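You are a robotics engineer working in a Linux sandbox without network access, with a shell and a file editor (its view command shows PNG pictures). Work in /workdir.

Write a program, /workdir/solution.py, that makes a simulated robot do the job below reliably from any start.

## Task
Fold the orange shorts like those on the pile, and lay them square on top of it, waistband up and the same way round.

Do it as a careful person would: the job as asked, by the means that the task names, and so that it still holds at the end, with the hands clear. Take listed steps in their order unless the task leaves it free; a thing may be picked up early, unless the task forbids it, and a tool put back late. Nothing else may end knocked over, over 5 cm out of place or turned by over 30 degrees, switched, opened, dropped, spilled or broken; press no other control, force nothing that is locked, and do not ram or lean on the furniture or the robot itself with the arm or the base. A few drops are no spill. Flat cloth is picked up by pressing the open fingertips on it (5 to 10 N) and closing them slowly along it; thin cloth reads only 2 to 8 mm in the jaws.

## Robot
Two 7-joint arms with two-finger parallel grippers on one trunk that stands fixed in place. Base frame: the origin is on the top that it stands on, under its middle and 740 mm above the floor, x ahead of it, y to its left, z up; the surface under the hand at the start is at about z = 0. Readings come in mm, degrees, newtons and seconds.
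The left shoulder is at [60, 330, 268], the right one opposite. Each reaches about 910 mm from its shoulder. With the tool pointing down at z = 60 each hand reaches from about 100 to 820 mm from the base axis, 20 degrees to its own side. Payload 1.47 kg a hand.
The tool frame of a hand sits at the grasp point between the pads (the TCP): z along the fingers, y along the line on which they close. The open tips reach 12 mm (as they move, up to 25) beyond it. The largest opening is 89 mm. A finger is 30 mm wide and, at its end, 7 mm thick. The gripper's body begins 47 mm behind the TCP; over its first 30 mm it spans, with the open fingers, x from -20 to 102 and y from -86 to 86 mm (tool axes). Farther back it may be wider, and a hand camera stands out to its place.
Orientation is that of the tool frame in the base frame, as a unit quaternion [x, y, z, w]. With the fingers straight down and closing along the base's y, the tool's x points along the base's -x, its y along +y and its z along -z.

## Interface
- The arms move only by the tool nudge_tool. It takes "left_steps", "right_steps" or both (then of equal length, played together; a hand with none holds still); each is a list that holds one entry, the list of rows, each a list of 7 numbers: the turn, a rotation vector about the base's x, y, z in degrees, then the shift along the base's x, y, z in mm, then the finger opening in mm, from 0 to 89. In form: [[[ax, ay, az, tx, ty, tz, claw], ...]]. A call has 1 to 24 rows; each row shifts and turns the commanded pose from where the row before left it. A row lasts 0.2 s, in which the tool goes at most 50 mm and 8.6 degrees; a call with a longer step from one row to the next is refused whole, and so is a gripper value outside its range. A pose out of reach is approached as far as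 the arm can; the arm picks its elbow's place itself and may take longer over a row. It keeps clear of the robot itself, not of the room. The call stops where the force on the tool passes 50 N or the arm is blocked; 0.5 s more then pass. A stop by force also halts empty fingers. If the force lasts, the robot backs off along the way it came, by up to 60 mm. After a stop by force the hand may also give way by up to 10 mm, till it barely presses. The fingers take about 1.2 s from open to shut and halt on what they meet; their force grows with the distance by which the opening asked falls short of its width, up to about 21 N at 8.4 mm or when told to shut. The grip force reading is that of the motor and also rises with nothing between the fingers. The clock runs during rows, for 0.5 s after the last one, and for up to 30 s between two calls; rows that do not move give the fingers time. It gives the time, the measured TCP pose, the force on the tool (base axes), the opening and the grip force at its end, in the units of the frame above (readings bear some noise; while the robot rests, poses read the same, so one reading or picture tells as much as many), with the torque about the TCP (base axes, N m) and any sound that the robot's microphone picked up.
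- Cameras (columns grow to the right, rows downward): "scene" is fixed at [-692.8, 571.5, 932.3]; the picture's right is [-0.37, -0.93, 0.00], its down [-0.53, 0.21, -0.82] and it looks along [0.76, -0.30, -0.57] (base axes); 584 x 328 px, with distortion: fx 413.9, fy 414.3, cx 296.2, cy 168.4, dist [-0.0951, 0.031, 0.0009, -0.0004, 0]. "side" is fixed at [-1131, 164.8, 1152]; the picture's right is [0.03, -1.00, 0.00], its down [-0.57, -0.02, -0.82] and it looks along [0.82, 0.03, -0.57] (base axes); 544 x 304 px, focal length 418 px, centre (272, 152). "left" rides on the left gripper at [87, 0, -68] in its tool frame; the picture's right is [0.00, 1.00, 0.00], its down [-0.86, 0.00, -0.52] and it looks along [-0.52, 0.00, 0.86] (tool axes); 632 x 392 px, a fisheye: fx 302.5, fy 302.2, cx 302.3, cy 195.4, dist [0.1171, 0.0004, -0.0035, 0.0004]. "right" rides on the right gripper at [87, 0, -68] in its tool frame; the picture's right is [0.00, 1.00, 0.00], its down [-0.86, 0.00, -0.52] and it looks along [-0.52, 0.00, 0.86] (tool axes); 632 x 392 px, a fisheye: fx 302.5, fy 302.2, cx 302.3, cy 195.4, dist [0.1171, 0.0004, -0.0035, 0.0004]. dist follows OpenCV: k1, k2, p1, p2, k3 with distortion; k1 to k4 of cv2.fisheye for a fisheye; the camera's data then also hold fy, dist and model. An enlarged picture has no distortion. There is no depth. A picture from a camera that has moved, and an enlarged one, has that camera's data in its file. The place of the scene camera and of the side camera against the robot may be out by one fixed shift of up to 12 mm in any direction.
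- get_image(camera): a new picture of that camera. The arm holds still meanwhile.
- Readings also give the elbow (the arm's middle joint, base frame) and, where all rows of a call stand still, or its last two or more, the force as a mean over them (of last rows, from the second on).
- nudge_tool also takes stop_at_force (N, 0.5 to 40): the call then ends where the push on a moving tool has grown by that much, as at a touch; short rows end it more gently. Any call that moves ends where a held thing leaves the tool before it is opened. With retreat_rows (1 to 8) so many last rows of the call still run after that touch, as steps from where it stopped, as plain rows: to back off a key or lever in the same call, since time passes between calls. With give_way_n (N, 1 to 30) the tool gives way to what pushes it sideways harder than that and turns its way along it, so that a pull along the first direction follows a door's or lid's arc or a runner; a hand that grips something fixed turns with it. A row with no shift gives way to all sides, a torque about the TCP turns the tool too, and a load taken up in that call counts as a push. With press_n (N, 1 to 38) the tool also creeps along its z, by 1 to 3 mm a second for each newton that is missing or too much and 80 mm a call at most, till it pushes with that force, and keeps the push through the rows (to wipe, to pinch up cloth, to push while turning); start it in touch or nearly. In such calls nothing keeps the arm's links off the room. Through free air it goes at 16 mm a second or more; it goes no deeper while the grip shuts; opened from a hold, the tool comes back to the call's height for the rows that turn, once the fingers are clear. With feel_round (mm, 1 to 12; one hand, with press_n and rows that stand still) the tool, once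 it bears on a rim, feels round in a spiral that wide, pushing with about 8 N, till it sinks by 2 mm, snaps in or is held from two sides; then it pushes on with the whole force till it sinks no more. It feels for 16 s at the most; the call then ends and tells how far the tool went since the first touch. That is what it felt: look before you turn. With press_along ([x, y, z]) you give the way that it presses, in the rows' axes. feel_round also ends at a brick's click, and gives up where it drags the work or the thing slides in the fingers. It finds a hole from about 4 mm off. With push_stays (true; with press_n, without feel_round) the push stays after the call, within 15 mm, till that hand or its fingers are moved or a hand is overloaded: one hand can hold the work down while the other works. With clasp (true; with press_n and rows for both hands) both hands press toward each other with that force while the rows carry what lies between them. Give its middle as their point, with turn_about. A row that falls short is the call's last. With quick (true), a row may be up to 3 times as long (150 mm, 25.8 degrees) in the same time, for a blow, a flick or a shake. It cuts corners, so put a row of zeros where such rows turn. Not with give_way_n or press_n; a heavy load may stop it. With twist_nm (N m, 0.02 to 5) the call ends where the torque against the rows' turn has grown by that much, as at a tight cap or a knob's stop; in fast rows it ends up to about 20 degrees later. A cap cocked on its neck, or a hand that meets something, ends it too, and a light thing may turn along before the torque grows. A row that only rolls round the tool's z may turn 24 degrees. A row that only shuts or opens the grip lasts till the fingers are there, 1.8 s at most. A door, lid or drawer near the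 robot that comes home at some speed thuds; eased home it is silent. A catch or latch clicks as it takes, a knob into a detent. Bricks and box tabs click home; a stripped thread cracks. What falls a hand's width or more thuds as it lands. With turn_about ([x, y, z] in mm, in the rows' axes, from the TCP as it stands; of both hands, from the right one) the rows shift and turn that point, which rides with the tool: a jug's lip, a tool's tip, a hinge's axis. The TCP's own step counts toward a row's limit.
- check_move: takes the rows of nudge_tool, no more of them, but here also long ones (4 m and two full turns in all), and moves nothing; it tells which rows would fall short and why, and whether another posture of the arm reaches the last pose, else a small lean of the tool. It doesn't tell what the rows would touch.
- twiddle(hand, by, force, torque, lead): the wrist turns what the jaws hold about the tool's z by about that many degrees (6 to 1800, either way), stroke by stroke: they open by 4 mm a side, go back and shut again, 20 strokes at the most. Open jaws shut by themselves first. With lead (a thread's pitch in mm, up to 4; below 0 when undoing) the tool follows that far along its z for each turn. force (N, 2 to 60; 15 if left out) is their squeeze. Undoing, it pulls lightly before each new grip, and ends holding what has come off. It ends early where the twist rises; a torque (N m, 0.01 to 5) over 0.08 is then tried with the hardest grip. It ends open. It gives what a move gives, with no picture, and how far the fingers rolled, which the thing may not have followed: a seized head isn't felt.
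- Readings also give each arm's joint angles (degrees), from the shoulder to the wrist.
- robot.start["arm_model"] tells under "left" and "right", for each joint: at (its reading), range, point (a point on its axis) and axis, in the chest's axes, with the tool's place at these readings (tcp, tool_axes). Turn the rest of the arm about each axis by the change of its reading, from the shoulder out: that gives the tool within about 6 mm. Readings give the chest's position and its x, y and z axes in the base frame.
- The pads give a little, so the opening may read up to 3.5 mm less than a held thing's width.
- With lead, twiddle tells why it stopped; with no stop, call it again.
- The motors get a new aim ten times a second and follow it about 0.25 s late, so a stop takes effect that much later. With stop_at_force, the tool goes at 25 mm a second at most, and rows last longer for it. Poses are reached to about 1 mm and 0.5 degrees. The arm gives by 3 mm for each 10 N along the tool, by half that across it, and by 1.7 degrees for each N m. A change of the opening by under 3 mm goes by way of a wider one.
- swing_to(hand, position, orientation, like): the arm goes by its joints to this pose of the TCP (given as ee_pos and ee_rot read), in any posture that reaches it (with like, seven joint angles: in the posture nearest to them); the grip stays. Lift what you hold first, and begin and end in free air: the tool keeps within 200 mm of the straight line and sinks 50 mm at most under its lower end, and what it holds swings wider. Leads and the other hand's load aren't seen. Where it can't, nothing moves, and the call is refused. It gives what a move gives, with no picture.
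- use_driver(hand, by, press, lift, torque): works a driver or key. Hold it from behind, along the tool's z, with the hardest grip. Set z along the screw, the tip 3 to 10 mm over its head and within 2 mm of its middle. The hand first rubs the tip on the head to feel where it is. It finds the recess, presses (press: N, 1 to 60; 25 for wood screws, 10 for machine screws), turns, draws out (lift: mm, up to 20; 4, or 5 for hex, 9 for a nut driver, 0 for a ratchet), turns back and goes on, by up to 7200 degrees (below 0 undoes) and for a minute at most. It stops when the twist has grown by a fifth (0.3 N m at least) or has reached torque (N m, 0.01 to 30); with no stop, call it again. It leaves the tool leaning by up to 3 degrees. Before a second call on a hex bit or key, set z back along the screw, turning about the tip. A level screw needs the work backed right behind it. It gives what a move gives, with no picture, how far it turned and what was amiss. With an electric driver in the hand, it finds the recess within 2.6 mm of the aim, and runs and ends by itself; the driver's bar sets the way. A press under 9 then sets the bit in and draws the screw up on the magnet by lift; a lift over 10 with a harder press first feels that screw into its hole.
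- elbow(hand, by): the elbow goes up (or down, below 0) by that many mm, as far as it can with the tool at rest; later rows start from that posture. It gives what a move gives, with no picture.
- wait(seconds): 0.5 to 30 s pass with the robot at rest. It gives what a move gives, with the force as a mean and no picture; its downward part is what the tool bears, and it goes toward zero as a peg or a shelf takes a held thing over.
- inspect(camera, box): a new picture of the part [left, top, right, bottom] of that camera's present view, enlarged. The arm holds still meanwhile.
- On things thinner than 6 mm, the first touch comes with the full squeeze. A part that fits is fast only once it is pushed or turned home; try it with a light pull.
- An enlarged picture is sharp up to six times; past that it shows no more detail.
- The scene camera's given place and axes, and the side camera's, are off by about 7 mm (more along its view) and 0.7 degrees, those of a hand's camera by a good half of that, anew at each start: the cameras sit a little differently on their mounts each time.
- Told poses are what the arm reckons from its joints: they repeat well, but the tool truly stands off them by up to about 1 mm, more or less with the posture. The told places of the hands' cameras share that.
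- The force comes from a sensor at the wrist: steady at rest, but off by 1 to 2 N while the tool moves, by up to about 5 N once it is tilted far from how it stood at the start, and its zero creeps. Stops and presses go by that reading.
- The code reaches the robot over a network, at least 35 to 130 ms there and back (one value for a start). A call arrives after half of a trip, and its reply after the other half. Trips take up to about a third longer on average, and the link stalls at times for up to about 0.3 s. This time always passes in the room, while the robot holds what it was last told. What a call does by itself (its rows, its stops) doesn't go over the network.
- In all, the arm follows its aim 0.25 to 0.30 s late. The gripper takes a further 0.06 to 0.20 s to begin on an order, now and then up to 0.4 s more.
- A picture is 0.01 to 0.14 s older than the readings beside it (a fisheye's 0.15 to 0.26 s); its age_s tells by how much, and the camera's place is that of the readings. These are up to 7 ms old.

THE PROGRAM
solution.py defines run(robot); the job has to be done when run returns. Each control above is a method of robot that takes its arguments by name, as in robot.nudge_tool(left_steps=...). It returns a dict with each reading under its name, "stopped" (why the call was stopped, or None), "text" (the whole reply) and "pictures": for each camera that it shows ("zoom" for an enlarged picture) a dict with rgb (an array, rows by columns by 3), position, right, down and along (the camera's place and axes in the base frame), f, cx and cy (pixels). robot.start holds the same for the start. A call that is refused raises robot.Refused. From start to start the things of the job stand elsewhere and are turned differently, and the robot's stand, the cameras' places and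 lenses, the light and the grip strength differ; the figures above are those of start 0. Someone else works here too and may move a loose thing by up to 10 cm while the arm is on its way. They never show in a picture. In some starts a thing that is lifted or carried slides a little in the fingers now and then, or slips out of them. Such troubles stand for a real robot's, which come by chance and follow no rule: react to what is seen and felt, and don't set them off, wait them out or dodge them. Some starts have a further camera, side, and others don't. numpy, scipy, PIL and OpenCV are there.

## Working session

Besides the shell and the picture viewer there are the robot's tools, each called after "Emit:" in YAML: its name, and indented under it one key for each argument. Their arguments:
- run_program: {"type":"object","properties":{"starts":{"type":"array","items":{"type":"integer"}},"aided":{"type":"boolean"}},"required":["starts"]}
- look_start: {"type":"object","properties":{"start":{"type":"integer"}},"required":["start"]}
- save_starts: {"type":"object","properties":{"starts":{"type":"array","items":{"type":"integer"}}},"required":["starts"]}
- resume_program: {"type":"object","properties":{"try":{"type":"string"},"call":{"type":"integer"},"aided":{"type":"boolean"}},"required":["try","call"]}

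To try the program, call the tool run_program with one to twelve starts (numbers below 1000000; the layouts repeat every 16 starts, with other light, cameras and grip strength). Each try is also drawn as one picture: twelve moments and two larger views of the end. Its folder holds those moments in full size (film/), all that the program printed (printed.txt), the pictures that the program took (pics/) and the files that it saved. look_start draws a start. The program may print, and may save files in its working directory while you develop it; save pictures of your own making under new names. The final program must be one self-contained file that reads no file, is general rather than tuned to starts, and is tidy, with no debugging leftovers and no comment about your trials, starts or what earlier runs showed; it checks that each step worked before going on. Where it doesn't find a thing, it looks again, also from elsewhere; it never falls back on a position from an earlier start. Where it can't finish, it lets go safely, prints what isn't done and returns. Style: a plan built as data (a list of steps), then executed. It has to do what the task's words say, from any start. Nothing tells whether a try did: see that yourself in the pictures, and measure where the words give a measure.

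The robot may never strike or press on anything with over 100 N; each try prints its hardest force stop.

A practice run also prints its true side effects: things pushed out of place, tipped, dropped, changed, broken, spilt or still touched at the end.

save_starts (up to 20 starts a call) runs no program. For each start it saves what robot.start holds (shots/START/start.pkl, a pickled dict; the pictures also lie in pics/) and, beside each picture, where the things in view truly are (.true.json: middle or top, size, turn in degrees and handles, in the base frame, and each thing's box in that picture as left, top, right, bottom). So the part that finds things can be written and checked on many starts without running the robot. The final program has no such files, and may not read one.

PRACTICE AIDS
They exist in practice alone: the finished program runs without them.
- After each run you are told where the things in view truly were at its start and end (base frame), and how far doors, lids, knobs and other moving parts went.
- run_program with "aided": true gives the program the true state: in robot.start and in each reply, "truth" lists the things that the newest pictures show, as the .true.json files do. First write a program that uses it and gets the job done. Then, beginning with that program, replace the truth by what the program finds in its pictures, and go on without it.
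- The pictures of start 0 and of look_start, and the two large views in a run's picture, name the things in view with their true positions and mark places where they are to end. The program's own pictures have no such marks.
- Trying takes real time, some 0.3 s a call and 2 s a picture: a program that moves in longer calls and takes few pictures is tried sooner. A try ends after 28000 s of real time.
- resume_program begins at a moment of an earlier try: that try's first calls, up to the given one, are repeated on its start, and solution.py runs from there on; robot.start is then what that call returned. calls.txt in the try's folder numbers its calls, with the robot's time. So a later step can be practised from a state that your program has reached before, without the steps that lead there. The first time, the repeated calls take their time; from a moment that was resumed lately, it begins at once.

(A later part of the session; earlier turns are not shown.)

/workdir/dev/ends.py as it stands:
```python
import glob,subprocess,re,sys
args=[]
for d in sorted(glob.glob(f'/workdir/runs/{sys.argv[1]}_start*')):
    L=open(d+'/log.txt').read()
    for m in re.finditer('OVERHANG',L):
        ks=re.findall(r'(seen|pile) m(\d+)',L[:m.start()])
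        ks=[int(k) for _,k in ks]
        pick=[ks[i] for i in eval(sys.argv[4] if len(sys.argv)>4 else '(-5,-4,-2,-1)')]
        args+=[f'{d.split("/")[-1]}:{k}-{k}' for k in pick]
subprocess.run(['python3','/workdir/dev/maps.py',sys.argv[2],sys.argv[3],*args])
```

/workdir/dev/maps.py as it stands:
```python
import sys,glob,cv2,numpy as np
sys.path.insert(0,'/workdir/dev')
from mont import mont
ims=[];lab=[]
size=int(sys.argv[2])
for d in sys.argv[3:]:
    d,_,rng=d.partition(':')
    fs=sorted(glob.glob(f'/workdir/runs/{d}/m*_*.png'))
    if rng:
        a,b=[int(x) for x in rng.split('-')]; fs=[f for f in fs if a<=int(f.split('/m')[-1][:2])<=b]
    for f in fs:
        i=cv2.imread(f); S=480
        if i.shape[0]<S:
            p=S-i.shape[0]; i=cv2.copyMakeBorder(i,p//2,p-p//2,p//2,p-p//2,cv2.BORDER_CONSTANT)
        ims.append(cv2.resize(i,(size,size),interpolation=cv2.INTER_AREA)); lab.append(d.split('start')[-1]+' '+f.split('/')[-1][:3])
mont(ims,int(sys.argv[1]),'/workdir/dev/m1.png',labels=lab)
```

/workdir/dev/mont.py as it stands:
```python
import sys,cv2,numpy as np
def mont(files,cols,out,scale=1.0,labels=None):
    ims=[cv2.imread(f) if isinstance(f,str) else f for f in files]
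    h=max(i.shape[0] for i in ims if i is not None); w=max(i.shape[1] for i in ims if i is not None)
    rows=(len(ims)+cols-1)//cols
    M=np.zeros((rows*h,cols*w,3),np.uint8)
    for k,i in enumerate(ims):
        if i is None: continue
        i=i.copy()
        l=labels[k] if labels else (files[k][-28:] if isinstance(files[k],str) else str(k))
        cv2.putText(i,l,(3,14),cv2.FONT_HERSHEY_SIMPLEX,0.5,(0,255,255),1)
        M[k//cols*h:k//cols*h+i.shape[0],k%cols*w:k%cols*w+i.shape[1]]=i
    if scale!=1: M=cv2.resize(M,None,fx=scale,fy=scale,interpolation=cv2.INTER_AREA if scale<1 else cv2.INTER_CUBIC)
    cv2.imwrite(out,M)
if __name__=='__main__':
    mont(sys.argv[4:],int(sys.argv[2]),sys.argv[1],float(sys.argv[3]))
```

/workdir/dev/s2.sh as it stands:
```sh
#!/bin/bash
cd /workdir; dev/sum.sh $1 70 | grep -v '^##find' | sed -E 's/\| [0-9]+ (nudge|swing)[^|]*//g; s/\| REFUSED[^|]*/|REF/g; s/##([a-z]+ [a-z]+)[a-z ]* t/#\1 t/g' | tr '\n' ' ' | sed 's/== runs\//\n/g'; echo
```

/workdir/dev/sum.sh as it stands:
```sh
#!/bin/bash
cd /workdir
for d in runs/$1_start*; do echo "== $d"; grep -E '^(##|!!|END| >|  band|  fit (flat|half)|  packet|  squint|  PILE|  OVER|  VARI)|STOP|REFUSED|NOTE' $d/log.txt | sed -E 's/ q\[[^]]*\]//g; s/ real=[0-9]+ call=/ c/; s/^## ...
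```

Emit:
run_program:
  starts: [80,81,82,83,84,85,86,90,91,93,94,95]

```text
start 80: the program ran to its end; ended at 293 s after 131 calls; force stops 0; side effects: none; picture: runs/028_start80/film.png
truly, at the start (base frame, mm): orange shorts middle [103.0, 160.0, 27.0], its own corners (two of the hem, then the upper outer ends) [[103.0, 207.0, 2.0], [101.0, 107.0, 1.0], [94.0, 103.0, 32.0], [47.0, 115.0, 2.0]], the middle of its top edge [113.0, 78.0, 28.0], 27% lying open; blue t-shirt middle [340.0, 260.0, 29.0], its own corners (two of the hem, then the upper outer ends) [[442.0, 212.0, 2.0], [343.0, 324.0, 1.0], [343.0, 303.0, 20.0], [376.0, 181.0, 1.0]], the middle of its top edge [272.0, 283.0, 5.0], 21% lying open; blue plug middle [499.0, 581.0, 7.0], turned -90.0 degrees
truly, at the end (base frame, mm): orange shorts middle [112.0, -501.0, 57.0], its own corners (two of the hem, then the upper outer ends) [[149.0, -598.0, 47.0], [173.0, -595.0, 55.0], [210.0, -530.0, 52.0], [210.0, -525.0, 73.0]], the middle of its top edge [216.0, -410.0, 57.0], 32% lying open; blue t-shirt middle [340.0, 260.0, 29.0], its own corners (two of the hem, then the upper outer ends) [[442.0, 212.0, 2.0], [343.0, 324.0, 1.0], [343.0, 303.0, 20.0], [376.0, 181.0, 1.0]], the middle of its top edge [272.0, 283.0, 5.0], 21% lying open; folded orange shorts middle [121.0, -509.0, 38.0], turned -89.0 degrees; folded orange shorts middle [113.0, -520.0, 22.0], turned -88.0 degrees; blue t-shirt middle [326.0, -627.0, 28.0], its own corners (two of the hem, then the upper outer ends) [[348.0, -545.0, 2.0], [425.0, -710.0, 9.0], [302.0, -684.0, 1.0], [309.0, -600.0, 1.0]], the middle of its top edge [306.0, -692.0, 3.0], 20% lying open; folded orange shorts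 middle [117.0, -513.0, 7.0], turned -90.0 degrees
The shorts lie folded on the pile.

start 81: the program ran to its end; ended at 628 s after 274 calls; force stops 0; side effects: none; picture: runs/028_start81/film.png
truly, at the start (base frame, mm): orange shorts middle [101.0, 160.0, 33.0], its own corners (two of the hem, then the upper outer ends) [[142.0, 154.0, 1.0], [124.0, 235.0, 2.0], [73.0, 198.0, 1.0], [75.0, 157.0, 1.0]], the middle of its top edge [1.0, 145.0, 6.0], 25% lying open; blue plug middle [499.0, 581.0, 7.0], turned -90.0 degrees; blue t-shirt middle [340.0, 261.0, 29.0], its own corners (two of the hem, then the upper outer ends) [[442.0, 213.0, 2.0], [343.0, 324.0, 1.0], [343.0, 303.0, 20.0], [376.0, 181.0, 1.0]], the middle of its top edge [272.0, 283.0, 5.0], 21% lying open
truly, at the end (base frame, mm): orange shorts middle [86.0, -521.0, 56.0], its own corners (two of the hem, then the upper outer ends) [[116.0, -621.0, 48.0], [137.0, -621.0, 64.0], [185.0, -551.0, 53.0], [173.0, -562.0, 77.0]], the middle of its top edge [201.0, -444.0, 59.0], 31% lying open; blue t-shirt middle [340.0, 261.0, 29.0], its own corners (two of the hem, then the upper outer ends) [[442.0, 213.0, 2.0], [343.0, 324.0, 1.0], [343.0, 303.0, 20.0], [376.0, 181.0, 1.0]], the middle of its top edge [272.0, 283.0, 5.0], 21% lying open; blue t-shirt middle [326.0, -627.0, 28.0], its own corners (two of the hem, then the upper outer ends) [[348.0, -545.0, 2.0], [426.0, -710.0, 9.0], [303.0, -684.0, 1.0], [309.0, -600.0, 1.0]], the middle of its top edge [306.0, -692.0, 3.0], 20% lying open; folded orange shorts middle [96.0, -529.0, 38.0], turned -94.0 degrees
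check the pile: the shorts stick out from the pile
The shorts lie folded on the pile.

start 82: the program ran to its end; ended at 656 s after 288 calls; force stops 0; side effects: none; picture: runs/028_start82/film.png
truly, at the start (base frame, mm): orange shorts middle [101.0, 160.0, 33.0], its own corners (two of the hem, then the upper outer ends) [[142.0, 154.0, 1.0], [124.0, 235.0, 2.0], [73.0, 198.0, 1.0], [75.0, 157.0, 1.0]], the middle of its top edge [1.0, 145.0, 6.0], 25% lying open; blue plug middle [499.0, 581.0, 7.0], turned -90.0 degrees; blue t-shirt middle [340.0, 260.0, 29.0], its own corners (two of the hem, then the upper outer ends) [[442.0, 212.0, 2.0], [343.0, 324.0, 1.0], [343.0, 303.0, 20.0], [376.0, 181.0, 1.0]], the middle of its top edge [272.0, 283.0, 5.0], 21% lying open
truly, at the end (base frame, mm): orange shorts middle [92.0, -531.0, 56.0], its own corners (two of the hem, then the upper outer ends) [[115.0, -623.0, 47.0], [128.0, -640.0, 50.0], [197.0, -567.0, 48.0], [175.0, -546.0, 62.0]], the middle of its top edge [212.0, -462.0, 62.0], 32% lying open; blue t-shirt middle [340.0, 260.0, 28.0], its own corners (two of the hem, then the upper outer ends) [[442.0, 212.0, 2.0], [343.0, 324.0, 1.0], [343.0, 303.0, 20.0], [376.0, 181.0, 1.0]], the middle of its top edge [272.0, 283.0, 5.0], 21% lying open; blue t-shirt middle [326.0, -627.0, 28.0], its own corners (two of the hem, then the upper outer ends) [[348.0, -545.0, 2.0], [425.0, -710.0, 9.0], [302.0, -684.0, 1.0], [309.0, -600.0, 1.0]], the middle of its top edge [306.0, -692.0, 3.0], 20% lying open; folded orange shorts middle [103.0, -543.0, 38.0], turned -96.0 degrees
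The shorts lie folded on the pile.

start 83: the program ran to its end; ended at 375 s after 176 calls; force stops 0; side effects: none; picture: runs/028_start83/film.png
truly, at the start (base frame, mm): orange shorts middle [101.0, 160.0, 33.0], its own corners (two of the hem, then the upper outer ends) [[142.0, 154.0, 1.0], [124.0, 235.0, 2.0], [73.0, 198.0, 1.0], [75.0, 157.0, 1.0]], the middle of its top edge [1.0, 145.0, 6.0], 25% lying open; blue plug middle [499.0, 581.0, 7.0], turned -90.0 degrees; blue t-shirt middle [340.0, 260.0, 29.0], its own corners (two of the hem, then the upper outer ends) [[442.0, 212.0, 2.0], [343.0, 324.0, 1.0], [343.0, 303.0, 20.0], [376.0, 181.0, 1.0]], the middle of its top edge [272.0, 283.0, 5.0], 21% lying open
truly, at the end (base frame, mm): orange shorts middle [97.0, -546.0, 56.0], its own corners (two of the hem, then the upper outer ends) [[153.0, -623.0, 48.0], [175.0, -627.0, 59.0], [195.0, -568.0, 49.0], [195.0, -576.0, 70.0]], the middle of its top edge [189.0, -452.0, 60.0], 31% lying open; blue t-shirt middle [340.0, 260.0, 29.0], its own corners (two of the hem, then the upper outer ends) [[442.0, 212.0, 2.0], [343.0, 324.0, 1.0], [343.0, 303.0, 20.0], [376.0, 181.0, 1.0]], the middle of its top edge [272.0, 283.0, 5.0], 21% lying open; blue t-shirt middle [326.0, -627.0, 28.0], its own corners (two of the hem, then the upper outer ends) [[348.0, -545.0, 2.0], [425.0, -710.0, 9.0], [302.0, -684.0, 1.0], [309.0, -600.0, 1.0]], the middle of its top edge [306.0, -692.0, 3.0], 20% lying open; folded orange shorts middle [104.0, -551.0, 38.0], turned -82.0 degrees
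The shorts lie folded on the pile.

start 84: the program ran to its end; ended at 361 s after 168 calls; force stops 0; side effects: none; picture: runs/028_start84/film.png
truly, at the start (base frame, mm): orange shorts middle [45.0, 150.0, 33.0], its own corners (two of the hem, then the upper outer ends) [[4.0, 156.0, 1.0], [22.0, 75.0, 2.0], [73.0, 112.0, 1.0], [71.0, 153.0, 1.0]], the middle of its top edge [145.0, 165.0, 6.0], 25% lying open; blue plug middle [449.0, 581.0, 7.0], turned -90.0 degrees; blue t-shirt middle [290.0, 261.0, 29.0], its own corners (two of the hem, then the upper outer ends) [[392.0, 213.0, 2.0], [293.0, 324.0, 1.0], [293.0, 303.0, 20.0], [326.0, 181.0, 1.0]], the middle of its top edge [222.0, 283.0, 5.0], 21% lying open
truly, at the end (base frame, mm): orange shorts middle [46.0, -518.0, 57.0], its own corners (two of the hem, then the upper outer ends) [[63.0, -608.0, 50.0], [97.0, -623.0, 49.0], [132.0, -570.0, 48.0], [133.0, -561.0, 76.0]], the middle of its top edge [164.0, -449.0, 57.0], 31% lying open; blue t-shirt middle [290.0, 261.0, 29.0], its own corners (two of the hem, then the upper outer ends) [[392.0, 213.0, 2.0], [293.0, 324.0, 1.0], [293.0, 303.0, 20.0], [326.0, 181.0, 1.0]], the middle of its top edge [222.0, 283.0, 5.0], 21% lying open; blue plug middle [449.0, 581.0, 7.0], turned -90.0 degrees; blue t-shirt middle [276.0, -627.0, 28.0], its own corners (two of the hem, then the upper outer ends) [[298.0, -545.0, 2.0], [376.0, -710.0, 9.0], [253.0, -684.0, 1.0], [259.0, -600.0, 1.0]], the middle of its top edge [256.0, -692.0, 3.0], 20% lying open
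The shorts lie folded on the pile.

start 85: the program ran to its end; ended at 480 s after 210 calls; force stops 0; side effects: none; picture: runs/028_start85/film.png
truly, at the start (base frame, mm): orange shorts middle [101.0, 160.0, 33.0], its own corners (two of the hem, then the upper outer ends) [[142.0, 154.0, 1.0], [124.0, 235.0, 2.0], [73.0, 198.0, 1.0], [75.0, 157.0, 1.0]], the middle of its top edge [1.0, 145.0, 6.0], 25% lying open; blue plug middle [499.0, 581.0, 7.0], turned -90.0 degrees; blue t-shirt middle [340.0, 260.0, 29.0], its own corners (two of the hem, then the upper outer ends) [[442.0, 212.0, 2.0], [343.0, 324.0, 1.0], [343.0, 303.0, 20.0], [376.0, 181.0, 1.0]], the middle of its top edge [272.0, 283.0, 5.0], 21% lying open
truly, at the end (base frame, mm): orange shorts middle [93.0, -509.0, 56.0], its own corners (two of the hem, then the upper outer ends) [[129.0, -591.0, 47.0], [156.0, -606.0, 53.0], [187.0, -550.0, 49.0], [183.0, -540.0, 71.0]], the middle of its top edge [201.0, -427.0, 59.0], 31% lying open; blue t-shirt middle [340.0, 260.0, 29.0], its own corners (two of the hem, then the upper outer ends) [[442.0, 212.0, 2.0], [343.0, 324.0, 1.0], [343.0, 303.0, 20.0], [376.0, 181.0, 1.0]], the middle of its top edge [272.0, 283.0, 5.0], 21% lying open; folded orange shorts middle [97.0, -519.0, 38.0], turned -92.0 degrees; blue t-shirt middle [326.0, -627.0, 28.0], its own corners (two of the hem, then the upper outer ends) [[348.0, -545.0, 2.0], [425.0, -710.0, 9.0], [302.0, -684.0, 1.0], [309.0, -600.0, 1.0]], the middle of its top edge [306.0, -692.0, 3.0], 20% lying open; folded orange shorts middle [88.0, -529.0, 22.0], turned -91.0 degrees
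The shorts lie folded on the pile.

start 86: the program ran to its end; ended at 413 s after 185 calls; force stops 0; side effects: none; picture: runs/028_start86/film.png
truly, at the start (base frame, mm): orange shorts middle [95.0, 150.0, 33.0], its own corners (two of the hem, then the upper outer ends) [[54.0, 156.0, 1.0], [72.0, 75.0, 2.0], [123.0, 112.0, 1.0], [121.0, 153.0, 1.0]], the middle of its top edge [195.0, 165.0, 6.0], 25% lying open; blue plug middle [499.0, 581.0, 7.0], turned -90.0 degrees; blue t-shirt middle [340.0, 260.0, 29.0], its own corners (two of the hem, then the upper outer ends) [[442.0, 212.0, 2.0], [343.0, 324.0, 1.0], [343.0, 303.0, 20.0], [376.0, 181.0, 1.0]], the middle of its top edge [272.0, 283.0, 5.0], 21% lying open
truly, at the end (base frame, mm): orange shorts middle [107.0, -507.0, 56.0], its own corners (two of the hem, then the upper outer ends) [[138.0, -598.0, 47.0], [153.0, -611.0, 49.0], [202.0, -549.0, 52.0], [200.0, -536.0, 69.0]], the middle of its top edge [222.0, -428.0, 51.0], 32% lying open; blue t-shirt middle [340.0, 260.0, 29.0], its own corners (two of the hem, then the upper outer ends) [[442.0, 212.0, 2.0], [343.0, 324.0, 1.0], [343.0, 303.0, 20.0], [376.0, 181.0, 1.0]], the middle of its top edge [272.0, 283.0, 5.0], 21% lying open; folded orange shorts middle [115.0, -519.0, 38.0], turned -97.0 degrees; blue t-shirt middle [326.0, -627.0, 28.0], its own corners (two of the hem, then the upper outer ends) [[348.0, -545.0, 2.0], [425.0, -710.0, 9.0], [302.0, -684.0, 1.0], [309.0, -600.0, 1.0]], the middle of its top edge [306.0, -692.0, 3.0], 20% lying open; folded orange shorts middle [103.0, -522.0, 22.0], turned -96.0 degrees; folded orange shorts middle [111.0, -513.0, 7.0], turned -99.0 degrees
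The shorts lie folded on the pile.

start 90: the program ran to its end; ended at 852 s after 394 calls; force stops 0; side effects: crew shorts is still touched; picture: runs/028_start90/film.png
truly, at the start (base frame, mm): orange shorts middle [51.0, 160.0, 33.0], its own corners (two of the hem, then the upper outer ends) [[92.0, 154.0, 1.0], [74.0, 235.0, 2.0], [23.0, 198.0, 1.0], [25.0, 157.0, 1.0]], the middle of its top edge [-49.0, 145.0, 6.0], 25% lying open; blue plug middle [449.0, 581.0, 7.0], turned -90.0 degrees; blue t-shirt middle [290.0, 261.0, 29.0], its own corners (two of the hem, then the upper outer ends) [[392.0, 213.0, 2.0], [293.0, 324.0, 1.0], [293.0, 303.0, 20.0], [326.0, 181.0, 1.0]], the middle of its top edge [222.0, 283.0, 5.0], 21% lying open
truly, at the end (base frame, mm): orange shorts middle [432.0, -216.0, 14.0], its own corners (two of the hem, then the upper outer ends) [[490.0, -371.0, 12.0], [471.0, -89.0, 1.0], [358.0, -124.0, 15.0], [444.0, -170.0, 8.0]], the middle of its top edge [440.0, -188.0, 3.0], 40% lying open; blue t-shirt middle [276.0, -627.0, 28.0], its own corners (two of the hem, then the upper outer ends) [[298.0, -545.0, 2.0], [376.0, -710.0, 9.0], [253.0, -684.0, 1.0], [259.0, -600.0, 1.0]], the middle of its top edge [256.0, -692.0, 3.0], 20% lying open; blue t-shirt middle [290.0, 261.0, 29.0], its own corners (two of the hem, then the upper outer ends) [[392.0, 213.0, 2.0], [293.0, 324.0, 1.0], [293.0, 303.0, 20.0], [326.0, 183.0, 1.0]], the middle of its top edge [222.0, 283.0, 5.0], 21% lying open
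lay them flat: the shorts would not lie flat
lay them flat: the shorts would not lie flat
lay them flat: the shorts would not lie flat
lay them flat: the shorts would not lie flat

start 91: the program ran to its end; ended at 323 s after 144 calls; force stops 0; side effects: none; picture: runs/028_start91/film.png
truly, at the start (base frame, mm): orange shorts middle [51.0, 160.0, 33.0], its own corners (two of the hem, then the upper outer ends) [[92.0, 154.0, 1.0], [74.0, 235.0, 2.0], [23.0, 198.0, 1.0], [25.0, 157.0, 1.0]], the middle of its top edge [-49.0, 145.0, 6.0], 25% lying open; blue plug middle [449.0, 581.0, 7.0], turned -90.0 degrees; blue t-shirt middle [290.0, 260.0, 29.0], its own corners (two of the hem, then the upper outer ends) [[392.0, 212.0, 2.0], [293.0, 324.0, 1.0], [293.0, 303.0, 20.0], [326.0, 181.0, 1.0]], the middle of its top edge [222.0, 283.0, 5.0], 21% lying open
truly, at the end (base frame, mm): orange shorts middle [40.0, -557.0, 57.0], its own corners (two of the hem, then the upper outer ends) [[75.0, -640.0, 54.0], [94.0, -650.0, 63.0], [138.0, -586.0, 47.0], [137.0, -602.0, 66.0]], the middle of its top edge [147.0, -481.0, 63.0], 31% lying open; blue t-shirt middle [290.0, 260.0, 29.0], its own corners (two of the hem, then the upper outer ends) [[392.0, 212.0, 2.0], [293.0, 324.0, 1.0], [293.0, 303.0, 20.0], [326.0, 181.0, 1.0]], the middle of its top edge [222.0, 283.0, 5.0], 21% lying open; blue plug middle [449.0, 581.0, 7.0], turned -90.0 degrees; blue t-shirt middle [276.0, -627.0, 28.0], its own corners (two of the hem, then the upper outer ends) [[298.0, -545.0, 2.0], [375.0, -710.0, 9.0], [252.0, -684.0, 1.0], [259.0, -600.0, 1.0]], the middle of its top edge [256.0, -692.0, 3.0], 20% lying open
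The shorts lie folded on the pile.

start 93: the program ran to its end; ended at 428 s after 191 calls; force stops 0; side effects: none; picture: runs/028_start93/film.png
truly, at the start (base frame, mm): orange shorts middle [101.0, 160.0, 33.0], its own corners (two of the hem, then the upper outer ends) [[142.0, 154.0, 1.0], [124.0, 235.0, 2.0], [73.0, 198.0, 1.0], [75.0, 157.0, 1.0]], the middle of its top edge [1.0, 145.0, 6.0], 25% lying open; blue t-shirt middle [340.0, 261.0, 29.0], its own corners (two of the hem, then the upper outer ends) [[442.0, 213.0, 2.0], [343.0, 324.0, 1.0], [343.0, 303.0, 20.0], [376.0, 181.0, 1.0]], the middle of its top edge [272.0, 283.0, 5.0], 21% lying open; blue plug middle [499.0, 581.0, 7.0], turned -90.0 degrees
truly, at the end (base frame, mm): orange shorts middle [83.0, -525.0, 56.0], its own corners (two of the hem, then the upper outer ends) [[130.0, -632.0, 46.0], [149.0, -625.0, 64.0], [173.0, -559.0, 47.0], [177.0, -540.0, 71.0]], the middle of its top edge [187.0, -436.0, 52.0], 31% lying open; blue t-shirt middle [340.0, 261.0, 29.0], its own corners (two of the hem, then the upper outer ends) [[442.0, 213.0, 2.0], [343.0, 324.0, 1.0], [343.0, 303.0, 20.0], [376.0, 181.0, 1.0]], the middle of its top edge [272.0, 283.0, 5.0], 21% lying open; blue t-shirt middle [326.0, -627.0, 28.0], its own corners (two of the hem, then the upper outer ends) [[348.0, -545.0, 2.0], [426.0, -710.0, 9.0], [303.0, -684.0, 1.0], [309.0, -600.0, 1.0]], the middle of its top edge [306.0, -692.0, 3.0], 20% lying open; folded orange shorts middle [94.0, -535.0, 38.0], turned -90.0 degrees
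The shorts lie folded on the pile.

start 94: the program ran to its end; ended at 397 s after 179 calls; force stops 0; side effects: none; picture: runs/028_start94/film.png
truly, at the start (base frame, mm): orange shorts middle [45.0, 150.0, 33.0], its own corners (two of the hem, then the upper outer ends) [[4.0, 156.0, 1.0], [22.0, 75.0, 2.0], [73.0, 112.0, 1.0], [71.0, 153.0, 1.0]], the middle of its top edge [145.0, 165.0, 6.0], 25% lying open; blue t-shirt middle [290.0, 261.0, 29.0], its own corners (two of the hem, then the upper outer ends) [[392.0, 213.0, 2.0], [293.0, 324.0, 1.0], [293.0, 303.0, 20.0], [326.0, 181.0, 1.0]], the middle of its top edge [222.0, 283.0, 5.0], 21% lying open; blue plug middle [449.0, 581.0, 7.0], turned -90.0 degrees
truly, at the end (base frame, mm): orange shorts middle [38.0, -510.0, 57.0], its own corners (two of the hem, then the upper outer ends) [[69.0, -599.0, 47.0], [109.0, -605.0, 48.0], [124.0, -539.0, 49.0], [129.0, -543.0, 73.0]], the middle of its top edge [143.0, -425.0, 57.0], 31% lying open; blue t-shirt middle [290.0, 261.0, 29.0], its own corners (two of the hem, then the upper outer ends) [[392.0, 213.0, 2.0], [293.0, 324.0, 1.0], [293.0, 303.0, 20.0], [326.0, 181.0, 1.0]], the middle of its top edge [222.0, 283.0, 5.0], 21% lying open; blue plug middle [449.0, 581.0, 7.0], turned -90.0 degrees; blue t-shirt middle [276.0, -627.0, 28.0], its own corners (two of the hem, then the upper outer ends) [[298.0, -545.0, 2.0], [376.0, -710.0, 9.0], [253.0, -684.0, 1.0], [259.0, -600.0, 1.0]], the middle of its top edge [256.0, -692.0, 3.0], 20% lying open
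The shorts lie folded on the pile.

start 95: the program ran to its end; ended at 309 s after 144 calls; force stops 0; side effects: none; picture: runs/028_start95/film.png
truly, at the start (base frame, mm): orange shorts middle [101.0, 160.0, 33.0], its own corners (two of the hem, then the upper outer ends) [[142.0, 154.0, 1.0], [124.0, 235.0, 2.0], [73.0, 198.0, 1.0], [75.0, 157.0, 1.0]], the middle of its top edge [1.0, 145.0, 6.0], 25% lying open; blue plug middle [499.0, 581.0, 7.0], turned -90.0 degrees; blue t-shirt middle [340.0, 260.0, 29.0], its own corners (two of the hem, then the upper outer ends) [[442.0, 212.0, 2.0], [343.0, 324.0, 1.0], [343.0, 303.0, 20.0], [376.0, 181.0, 1.0]], the middle of its top edge [272.0, 283.0, 5.0], 21% lying open
truly, at the end (base frame, mm): orange shorts middle [102.0, -509.0, 56.0], its own corners (two of the hem, then the upper outer ends) [[130.0, -617.0, 48.0], [148.0, -604.0, 55.0], [202.0, -547.0, 48.0], [197.0, -553.0, 71.0]], the middle of its top edge [217.0, -435.0, 59.0], 31% lying open; blue t-shirt middle [340.0, 260.0, 29.0], its own corners (two of the hem, then the upper outer ends) [[442.0, 212.0, 2.0], [343.0, 324.0, 1.0], [343.0, 303.0, 20.0], [376.0, 181.0, 1.0]], the middle of its top edge [272.0, 283.0, 5.0], 21% lying open; folded orange shorts middle [115.0, -521.0, 38.0], turned -95.0 degrees; blue t-shirt middle [326.0, -627.0, 28.0], its own corners (two of the hem, then the upper outer ends) [[348.0, -545.0, 2.0], [425.0, -710.0, 9.0], [302.0, -684.0, 1.0], [309.0, -600.0, 1.0]], the middle of its top edge [306.0, -692.0, 3.0], 20% lying open; folded orange shorts middle [104.0, -527.0, 22.0], turned -94.0 degrees; folded orange shorts middle [110.0, -518.0, 7.0], turned -96.0 degrees
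The shorts lie folded on the pile.
```

```bash
cd /workdir; dev/s2.sh 028; python3 dev/ends.py 028 4 340 "(-1,)"
```

```text
028_start80 #open the t35 c18|b-|D|b-|D|b-|S|b-|S|b228+|#lay them t152 c71|W|b228+|flat0.956g10 #fold leg t185 c88|flat0.956g10|#fold the t206 c95|half0.953g13 #measure the t226 c106|#lay them t228 c109| packet [255, -64] 2.5 [163, 214]|#pat them t253 c120|#check the t285 c127| OVERHANG [1, -1, 0, 5]|#take the t290 c130|END real=1794| 
028_start81 #open the t36 c18|b-|D|b-|D|b184-|S| > swap_legs|D|b-|S|b-|S|b213+|#lay them t223 c99|W|b213+|flat0.930g15 #fold leg t258 c116|flat0.930g15|#fold the t282 c123|half0.942g17 #measure the t303 c134|#lay them t305 c137| packet [240, -58] 2.6 [181, 215]|#pat them t334 c149|#check the t366 c156|!! Trouble('the shorts stick out from the pile')| OVERHANG [16, 1, 11, 1]|R|#keep the t374 c161| PILE [ 200.3 -426.6] 176.2 [189, 208] top 46.0 #open the t401 c173|b-|D| > swap_legs|D|b-|S|b253+|#lay them t483 c212|W|b253+|flat0.952g15 #fold leg t515 c229|flat0.952g15|REF|#fold the t534 c237|half0.952g11 #measure the t556 c248|#lay them t557 c251| packet [248, -56] -2.8 [169, 213]|#pat them t587 c263|#check the t619 c270| OVERHANG [4, 0, 2, -1]|#take the t624 c273|END real=3349| 
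028_start82 #open the t34 c18|b-|D|b-|D|b210-|S| > swap_legs|D|b-|S|b-|S|b-|D|b-|S| > swap_legs|D|b144-|S|b-|S|b193+|#lay them t378 c164|W|b193+|flat0.855g27|S|W|b237+|flat0.941g22|S|W|b244+|flat0.949g17 #fold leg t550 c244|flat0.949g17|#fold the t567 c251|half0.938g13 #measure the t587 c262|#lay them t589 c265| packet [235, -73] 1.3 [175, 221]|#pat them t616 c277|#check the t648 c284| OVERHANG [4, -1, 6, 0]|#take the t652 c287|END real=3741| 
028_start83 #open the t33 c18|b-|D|b-|D|b187-|S| > swap_legs|D|b-|S|b220+|#lay them t169 c83|W|b220+|flat0.825g38|b-|S|W|b253+|flat0.952g10 #fold leg t266 c132|flat0.952g10|#fold the t283 c139|half0.947g10 #measure the t305 c150|#lay them t307 c153| packet [249, -64] -0.7 [159, 206]|#pat them t334 c165|#check the t366 c172| OVERHANG [0, -1, 0, -3]|#take the t371 c175|END real=2299| 
028_start84 #open the t34 c18|b-|D|b-|D|b-|S|b213+|#lay them t122 c58|W|b213+|flat0.842g53|b230+|W|b230+|flat0.885g22|S|W|b251+|flat0.948g11 #fold leg t247 c124|flat0.948g11|#fold the t264 c131|half0.950g15 #measure the t292 c142|#lay them t293 c145| packet [244, -64] -2.7 [166, 208]|#pat them t320 c157|#check the t352 c164| OVERHANG [5, 0, 3, -4]|#take the t358 c167|END real=2058| 
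028_start85 #open the t35 c18|b-|D|b-|D|b169-|S| > swap_legs|D|b-|S|b218-|S|b190-|D|b197-|S| > swap_legs|D|b202-|S|b239+|#lay them t337 c149|W|b239+|flat0.937g12 #fold leg t368 c166|flat0.937g12|#fold the t390 c173|half0.924g13 #measure the t411 c184|#lay them t412 c187| packet [250, -65] -4.1 [171, 206]|#pat them t439 c199|#check the t472 c206| OVERHANG [4, -1, 0, -4]|#take the t476 c209|END real=2713| 
028_start86 #open the t36 c18|b-|D|b-|D|b-|S|b164-|S|b-|D|b-|S| > swap_legs|D|b175-|S|b243+|#lay them t270 c124|W|b243+|flat0.944g16 #fold leg t304 c141|flat0.944g16|#fold the t322 c148|half0.950g10 #measure the t345 c159|#lay them t347 c162| packet [263, -89] -2.4 [174, 210]|#pat them t374 c174|#check the t405 c181| OVERHANG [1, 0, 5, -2]|#take the t409 c184|END real=2460| 
028_start90 #open the t35 c18|b-|D|b-|D| > swap_legs|D|b149-|S|b-|S|b229-|D|b-|S|b-|S|b205+|#lay them t277 c124|W|b205+| > swap_legs|D|b-|S|b-|S|b-|D|b-|S|b209+|W|b209+| > swap_legs|D|b244+|W|b244+|flat0.705g128|!! Trouble('the shorts would not lie flat')|R #open the t566 c260|b237+|#lay them t567 c263|W|b237+|flat0.702g108|!! Trouble('the shorts would not lie flat')|R #open the t609 c282|b261+|#lay them t610 c285|W|b261+|flat0.697g118|!! Trouble('the shorts would not lie flat')|R #open the t646 c302|b224+|#lay them t647 c305|W|b224+|flat0.702g109|!! Trouble('the shorts would not lie flat')|R #open the t683 c324|b200-|D|b-|D|b-|S|b-|S|b-|D|b-|S|END real=4696| 
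028_start91 #open the t33 c18|b-|D|b-|D|b-|S| > swap_legs|D|b-|S|b253+|#lay them t183 c83|W|b253+|flat0.956g10 #fold leg t212 c100|flat0.956g10|#fold the t229 c107|half0.937g18 #measure the t250 c118|#lay them t253 c121| packet [220, -65] -3.9 [165, 217]|#pat them t282 c133|#check the t315 c140| OVERHANG [-1, 4, 4, -4]|#take the t320 c143|END real=2000| 
028_start93 #open the t34 c18|b-|D|b-|D|b159-|S| > swap_legs|D|b-|S|b237+|#lay them t182 c82|W|b237+|flat0.917g24|b238+|W|b238+|flat0.916g22|S|W|b249+|flat0.941g17 #fold leg t320 c147|flat0.941g17|#fold the t337 c154|half0.941g12 #measure the t358 c165|#lay them t360 c168| packet [245, -67] 2.7 [170, 218]|#pat them t387 c180|#check the t419 c187| OVERHANG [1, 0, 3, -2]|#take the t424 c190|END real=2511| 
028_start94 #open the t34 c18|b-|D|b-|D|b209-|S|b-|S|b205+|#lay them t146 c71|W|b205+|flat0.871g31|b243+|W|b243+|flat0.917g16|S|W|b260+|flat0.948g12 #fold leg t279 c135|flat0.948g12|#fold the t302 c142|half0.937g9 #measure the t325 c153|#lay them t327 c156| packet [249, -64] 0.6 [168, 209]|#pat them t355 c168|#check the t388 c175| OVERHANG [2, -1, 0, -2]|#take the t393 c178|END real=2342| 
028_start95 #open the t34 c18|b-|D|b-|D|b147-|S| > swap_legs|D|b-|S|b255+|#lay them t176 c83|W|b255+|flat0.948g10 #fold leg t204 c100|flat0.948g10|#fold the t221 c107|half0.935g20 #measure the t242 c118|#lay them t244 c121| packet [251, -54] -3.2 [161, 216]|#pat them t269 c133|#check the t301 c140| OVERHANG [3, 1, 1, 0]|#take the t306 c143|END real=1875| 
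```

View /workdir/dev/m1.png

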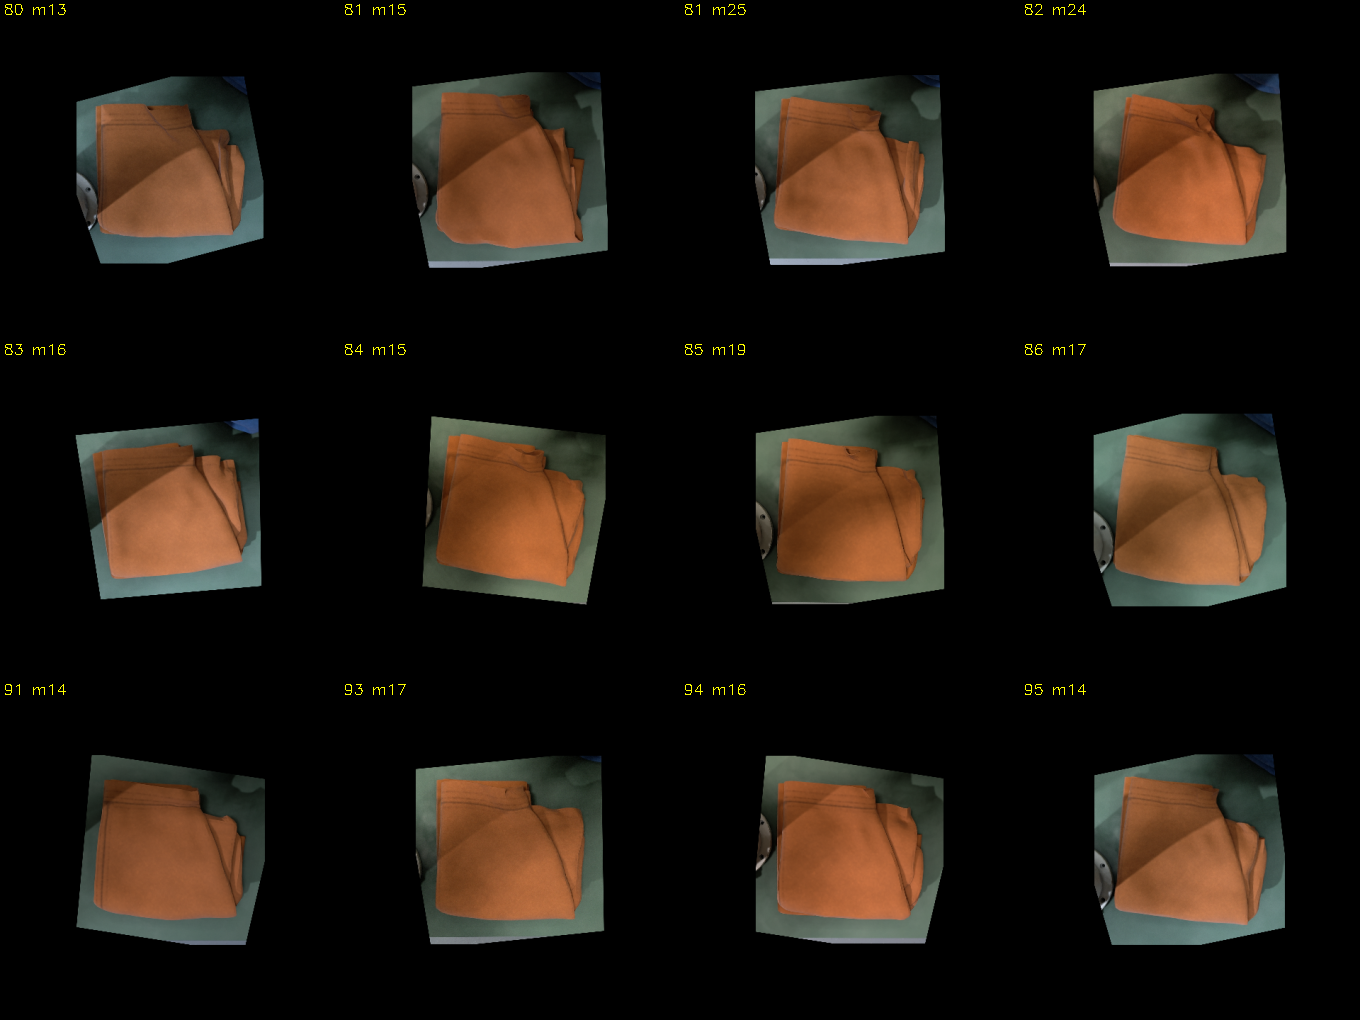

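```bash
cd /workdir; ls runs/028_start90/m*_shorts.png | wc -l; python3 dev/maps.py 6 250 028_start90:4-45
```

```text
32
```

View /workdir/dev/m1.png

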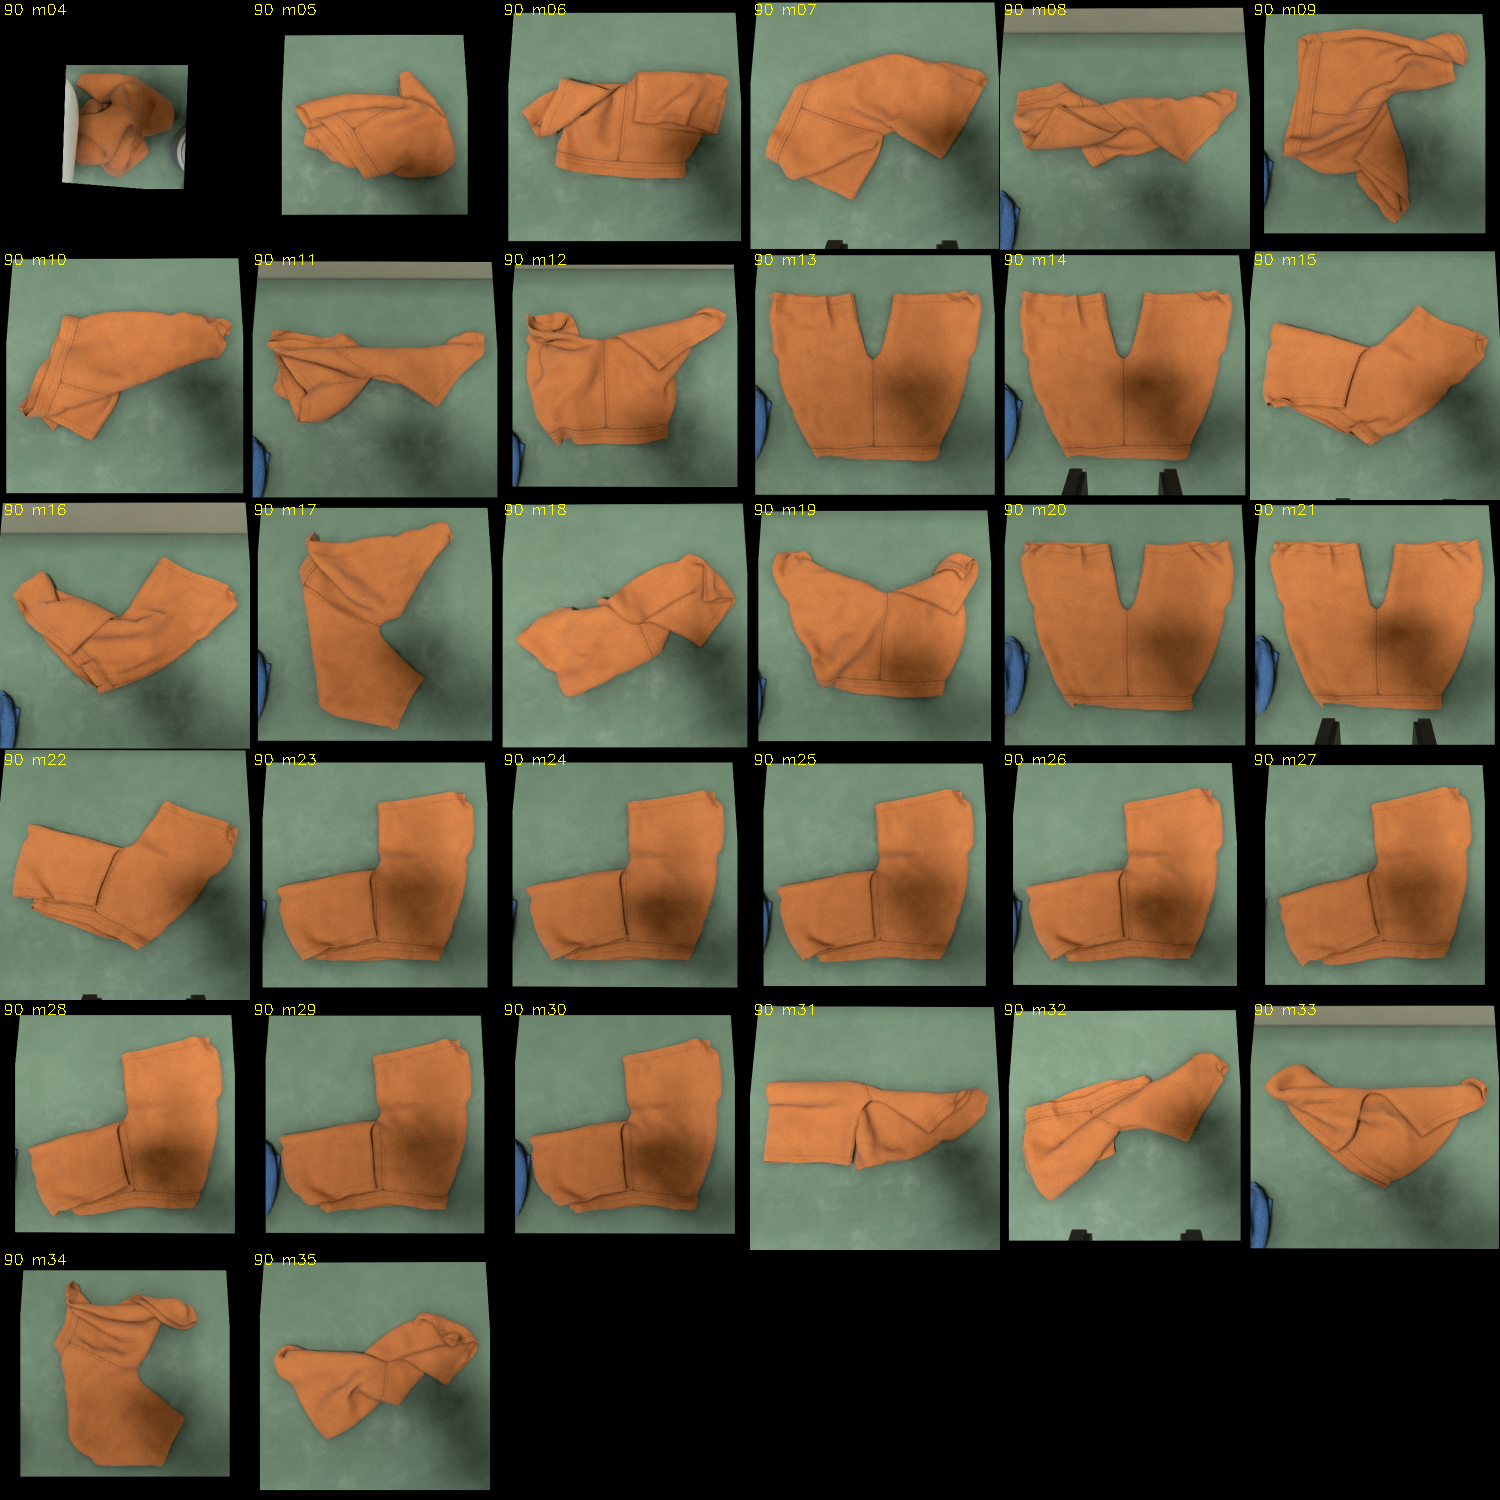

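```bash
cd /workdir; python3 dev/maps.py 3 480 028_start90:14-16 028_start90:22-23 028_start90:31-31; grep -n "seen m1[3-9]\|seen m2[0-4]\|seen m3" runs/028_start90/log.txt | cut -c1-170; awk '/seen m21/,/seen m23/' runs/028_start90/log.txt | cut -c1-200
```

```text
160: seen m13 [417, -54] area 102 
162: seen m14 [415, -53] area 101 
174: seen m15 [432, -183] area 74 
189: seen m16 [522, -59] area 57 
206: seen m17 [446, -34] area 69 
218: seen m18 [441, -218] area 55 
233: seen m19 [462, -70] area 74 
252: seen m20 [423, -46] area 102 
254: seen m21 [422, -44] area 102 
266: seen m22 [425, -195] area 80 
285: seen m23 [385, -89] area 78 
293: seen m24 [384, -89] area 78 
375: seen m30 [395, -62] area 77 
387: seen m31 [450, -178] area 58 
399: seen m32 [392, -195] area 50 
414: seen m33 [513, -52] area 51 
431: seen m34 [440, -41] area 60 
443: seen m35 [439, -224] area 46 
 seen m21 [422, -44] area 102 
 > swap_legs
 > draw_out
   231 swing t=512 r[511,153,228] F[-1,0,0] w32.0 q[47,50,3,41,-4,93,66]  
   232 nudge t=514 r[540,152,31] F[0,0,-1] w52.0 q[45,61,2,55,-4,69,65]  
   233 nudge t=517 r[533,132,27] F[-1,0,7] w3.6 q[44,55,2,67,-4,62,64]  
   234 nudge t=518 r[532,130,28] F[-1,0,2] w3.6 q[44,55,2,67,-4,63,64]  
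   235 nudge t=522 r[339,11,491] F[0,0,-2] w3.2 q[43,-22,5,104,3,73,30]  
   236 nudge t=524 r[339,11,492] F[0,0,-1] w3.2 q[43,-22,6,104,3,73,29]  
   237 nudge t=528 r[489,-391,36] F[-1,0,0] w3.2 q[26,16,-33,136,17,32,-40]  
   238 nudge t=530 r[492,-397,187] F[0,0,0] w32.4 q[29,-4,-37,128,-3,56,-26]  
   239 swing t=532 r[325,-243,527] F[0,0,0] w32.4 q[31,-41,-2,107,-11,96,26]  
 seen m22 [425, -195] area 80 
  band 244 True
 > hang_by_waist
  band 244 True
   242 swing t=535 r[279,-210,228] F[0,0,-1] w32.4 q[2,-54,24,156,17,73,116]  
   243 swing t=538 l[362,-30,228] F[0,0,0] w32.4 q[55,-3,-4,122,-3,57,-66]  
   244 nudge t=540 l[364,-30,32] F[0,0,0] w58.4 q[56,18,-5,133,-1,25,-66] r[279,-210,32] F[0,0,-1] w58.4 q[1,-21,41,175,25,21,120]  
   245 nudge t=543 l[388,-44,29] F[-3,1,8] w6.8 q[54,22,-5,127,0,26,-68] r[307,-215,28] F[-1,1,7] w4.0 q[-8,-14,43,171,17,17,120]  
   246 nudge t=544 l[388,-43,31] F[-1,0,1] w6.4 q[54,21,-5,127,-1,26,-68] r[305,-215,30] F[0,0,1] w3.6 q[-7,-15,42,171,18,18,119]  
   247 nudge t=547 l[385,31,415] F[0,0,0] w6.4 q[46,-5,-3,92,0,93,-47] r[386,-161,415] F[0,0,-1] w3.6 q[-6,-22,25,105,9,95,108]  
   248 nudge t=548 l[385,37,415] F[-1,-2,0] w6.4 q[46,-6,-4,92,0,93,-48] r[384,-168,415] F[0,2,0] w3.6 q[-6,-22,24,106,9,95,107]  STOP stopped in row 2 (left hand): the force on the tool changed by as
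   249 nudge t=549 l[385,34,414] F[0,0,0] w6.4 q[46,-5,-3,92,0,93,-47] r[385,-163,414] F[0,0,0] w3.6 q[-6,-22,25,105,9,95,108]  
   250 nudge t=552 l[385,34,414] F[-1,0,0] w6.4 q[44,-5,-2,92,0,93,-47] r[385,-163,414] F[0,0,-1] w3.6 q[-8,-22,26,105,10,95,108]  
   251 nudge t=553 l[327,33,384] F[-1,0,-1] w6.4 q[50,-25,6,120,-14,74,-32] r[326,-163,383] F[0,0,-1] w3.6 q[-2,-52,25,134,14,76,107]  
   252 nudge t=554 l[412,33,164] F[0,0,-1] w6.4 q[44,-4,0,136,-18,38,-34] r[414,-163,165] F[0,0,0] w3.6 q[-8,-23,37,151,11,34,110]  
   253 nudge t=556 l[273,34,34] F[0,0,1] w6.4 q[48,3,7,153,-12,22,-24] r[273,-162,33] F[0,0,1] w3.6 q[6,-17,43,172,25,19,115]  
   254 nudge t=558 l[263,34,183] F[0,0,0] w32.4 q[53,-19,3,144,0,54,-34] r[263,-164,183] F[-1,0,0] w31.6 q[12,-47,26,160,20,64,112]  
   255 swing t=560 l[340,331,346] F[0,0,0] w32.4 q[0,-39,0,131,0,87,0]  
   256 swing t=562 r[325,-66,528] F[0,0,0] w31.6 q[24,-23,21,92,-6,95,43]  
 seen m23 [385, -89] area 78 
```

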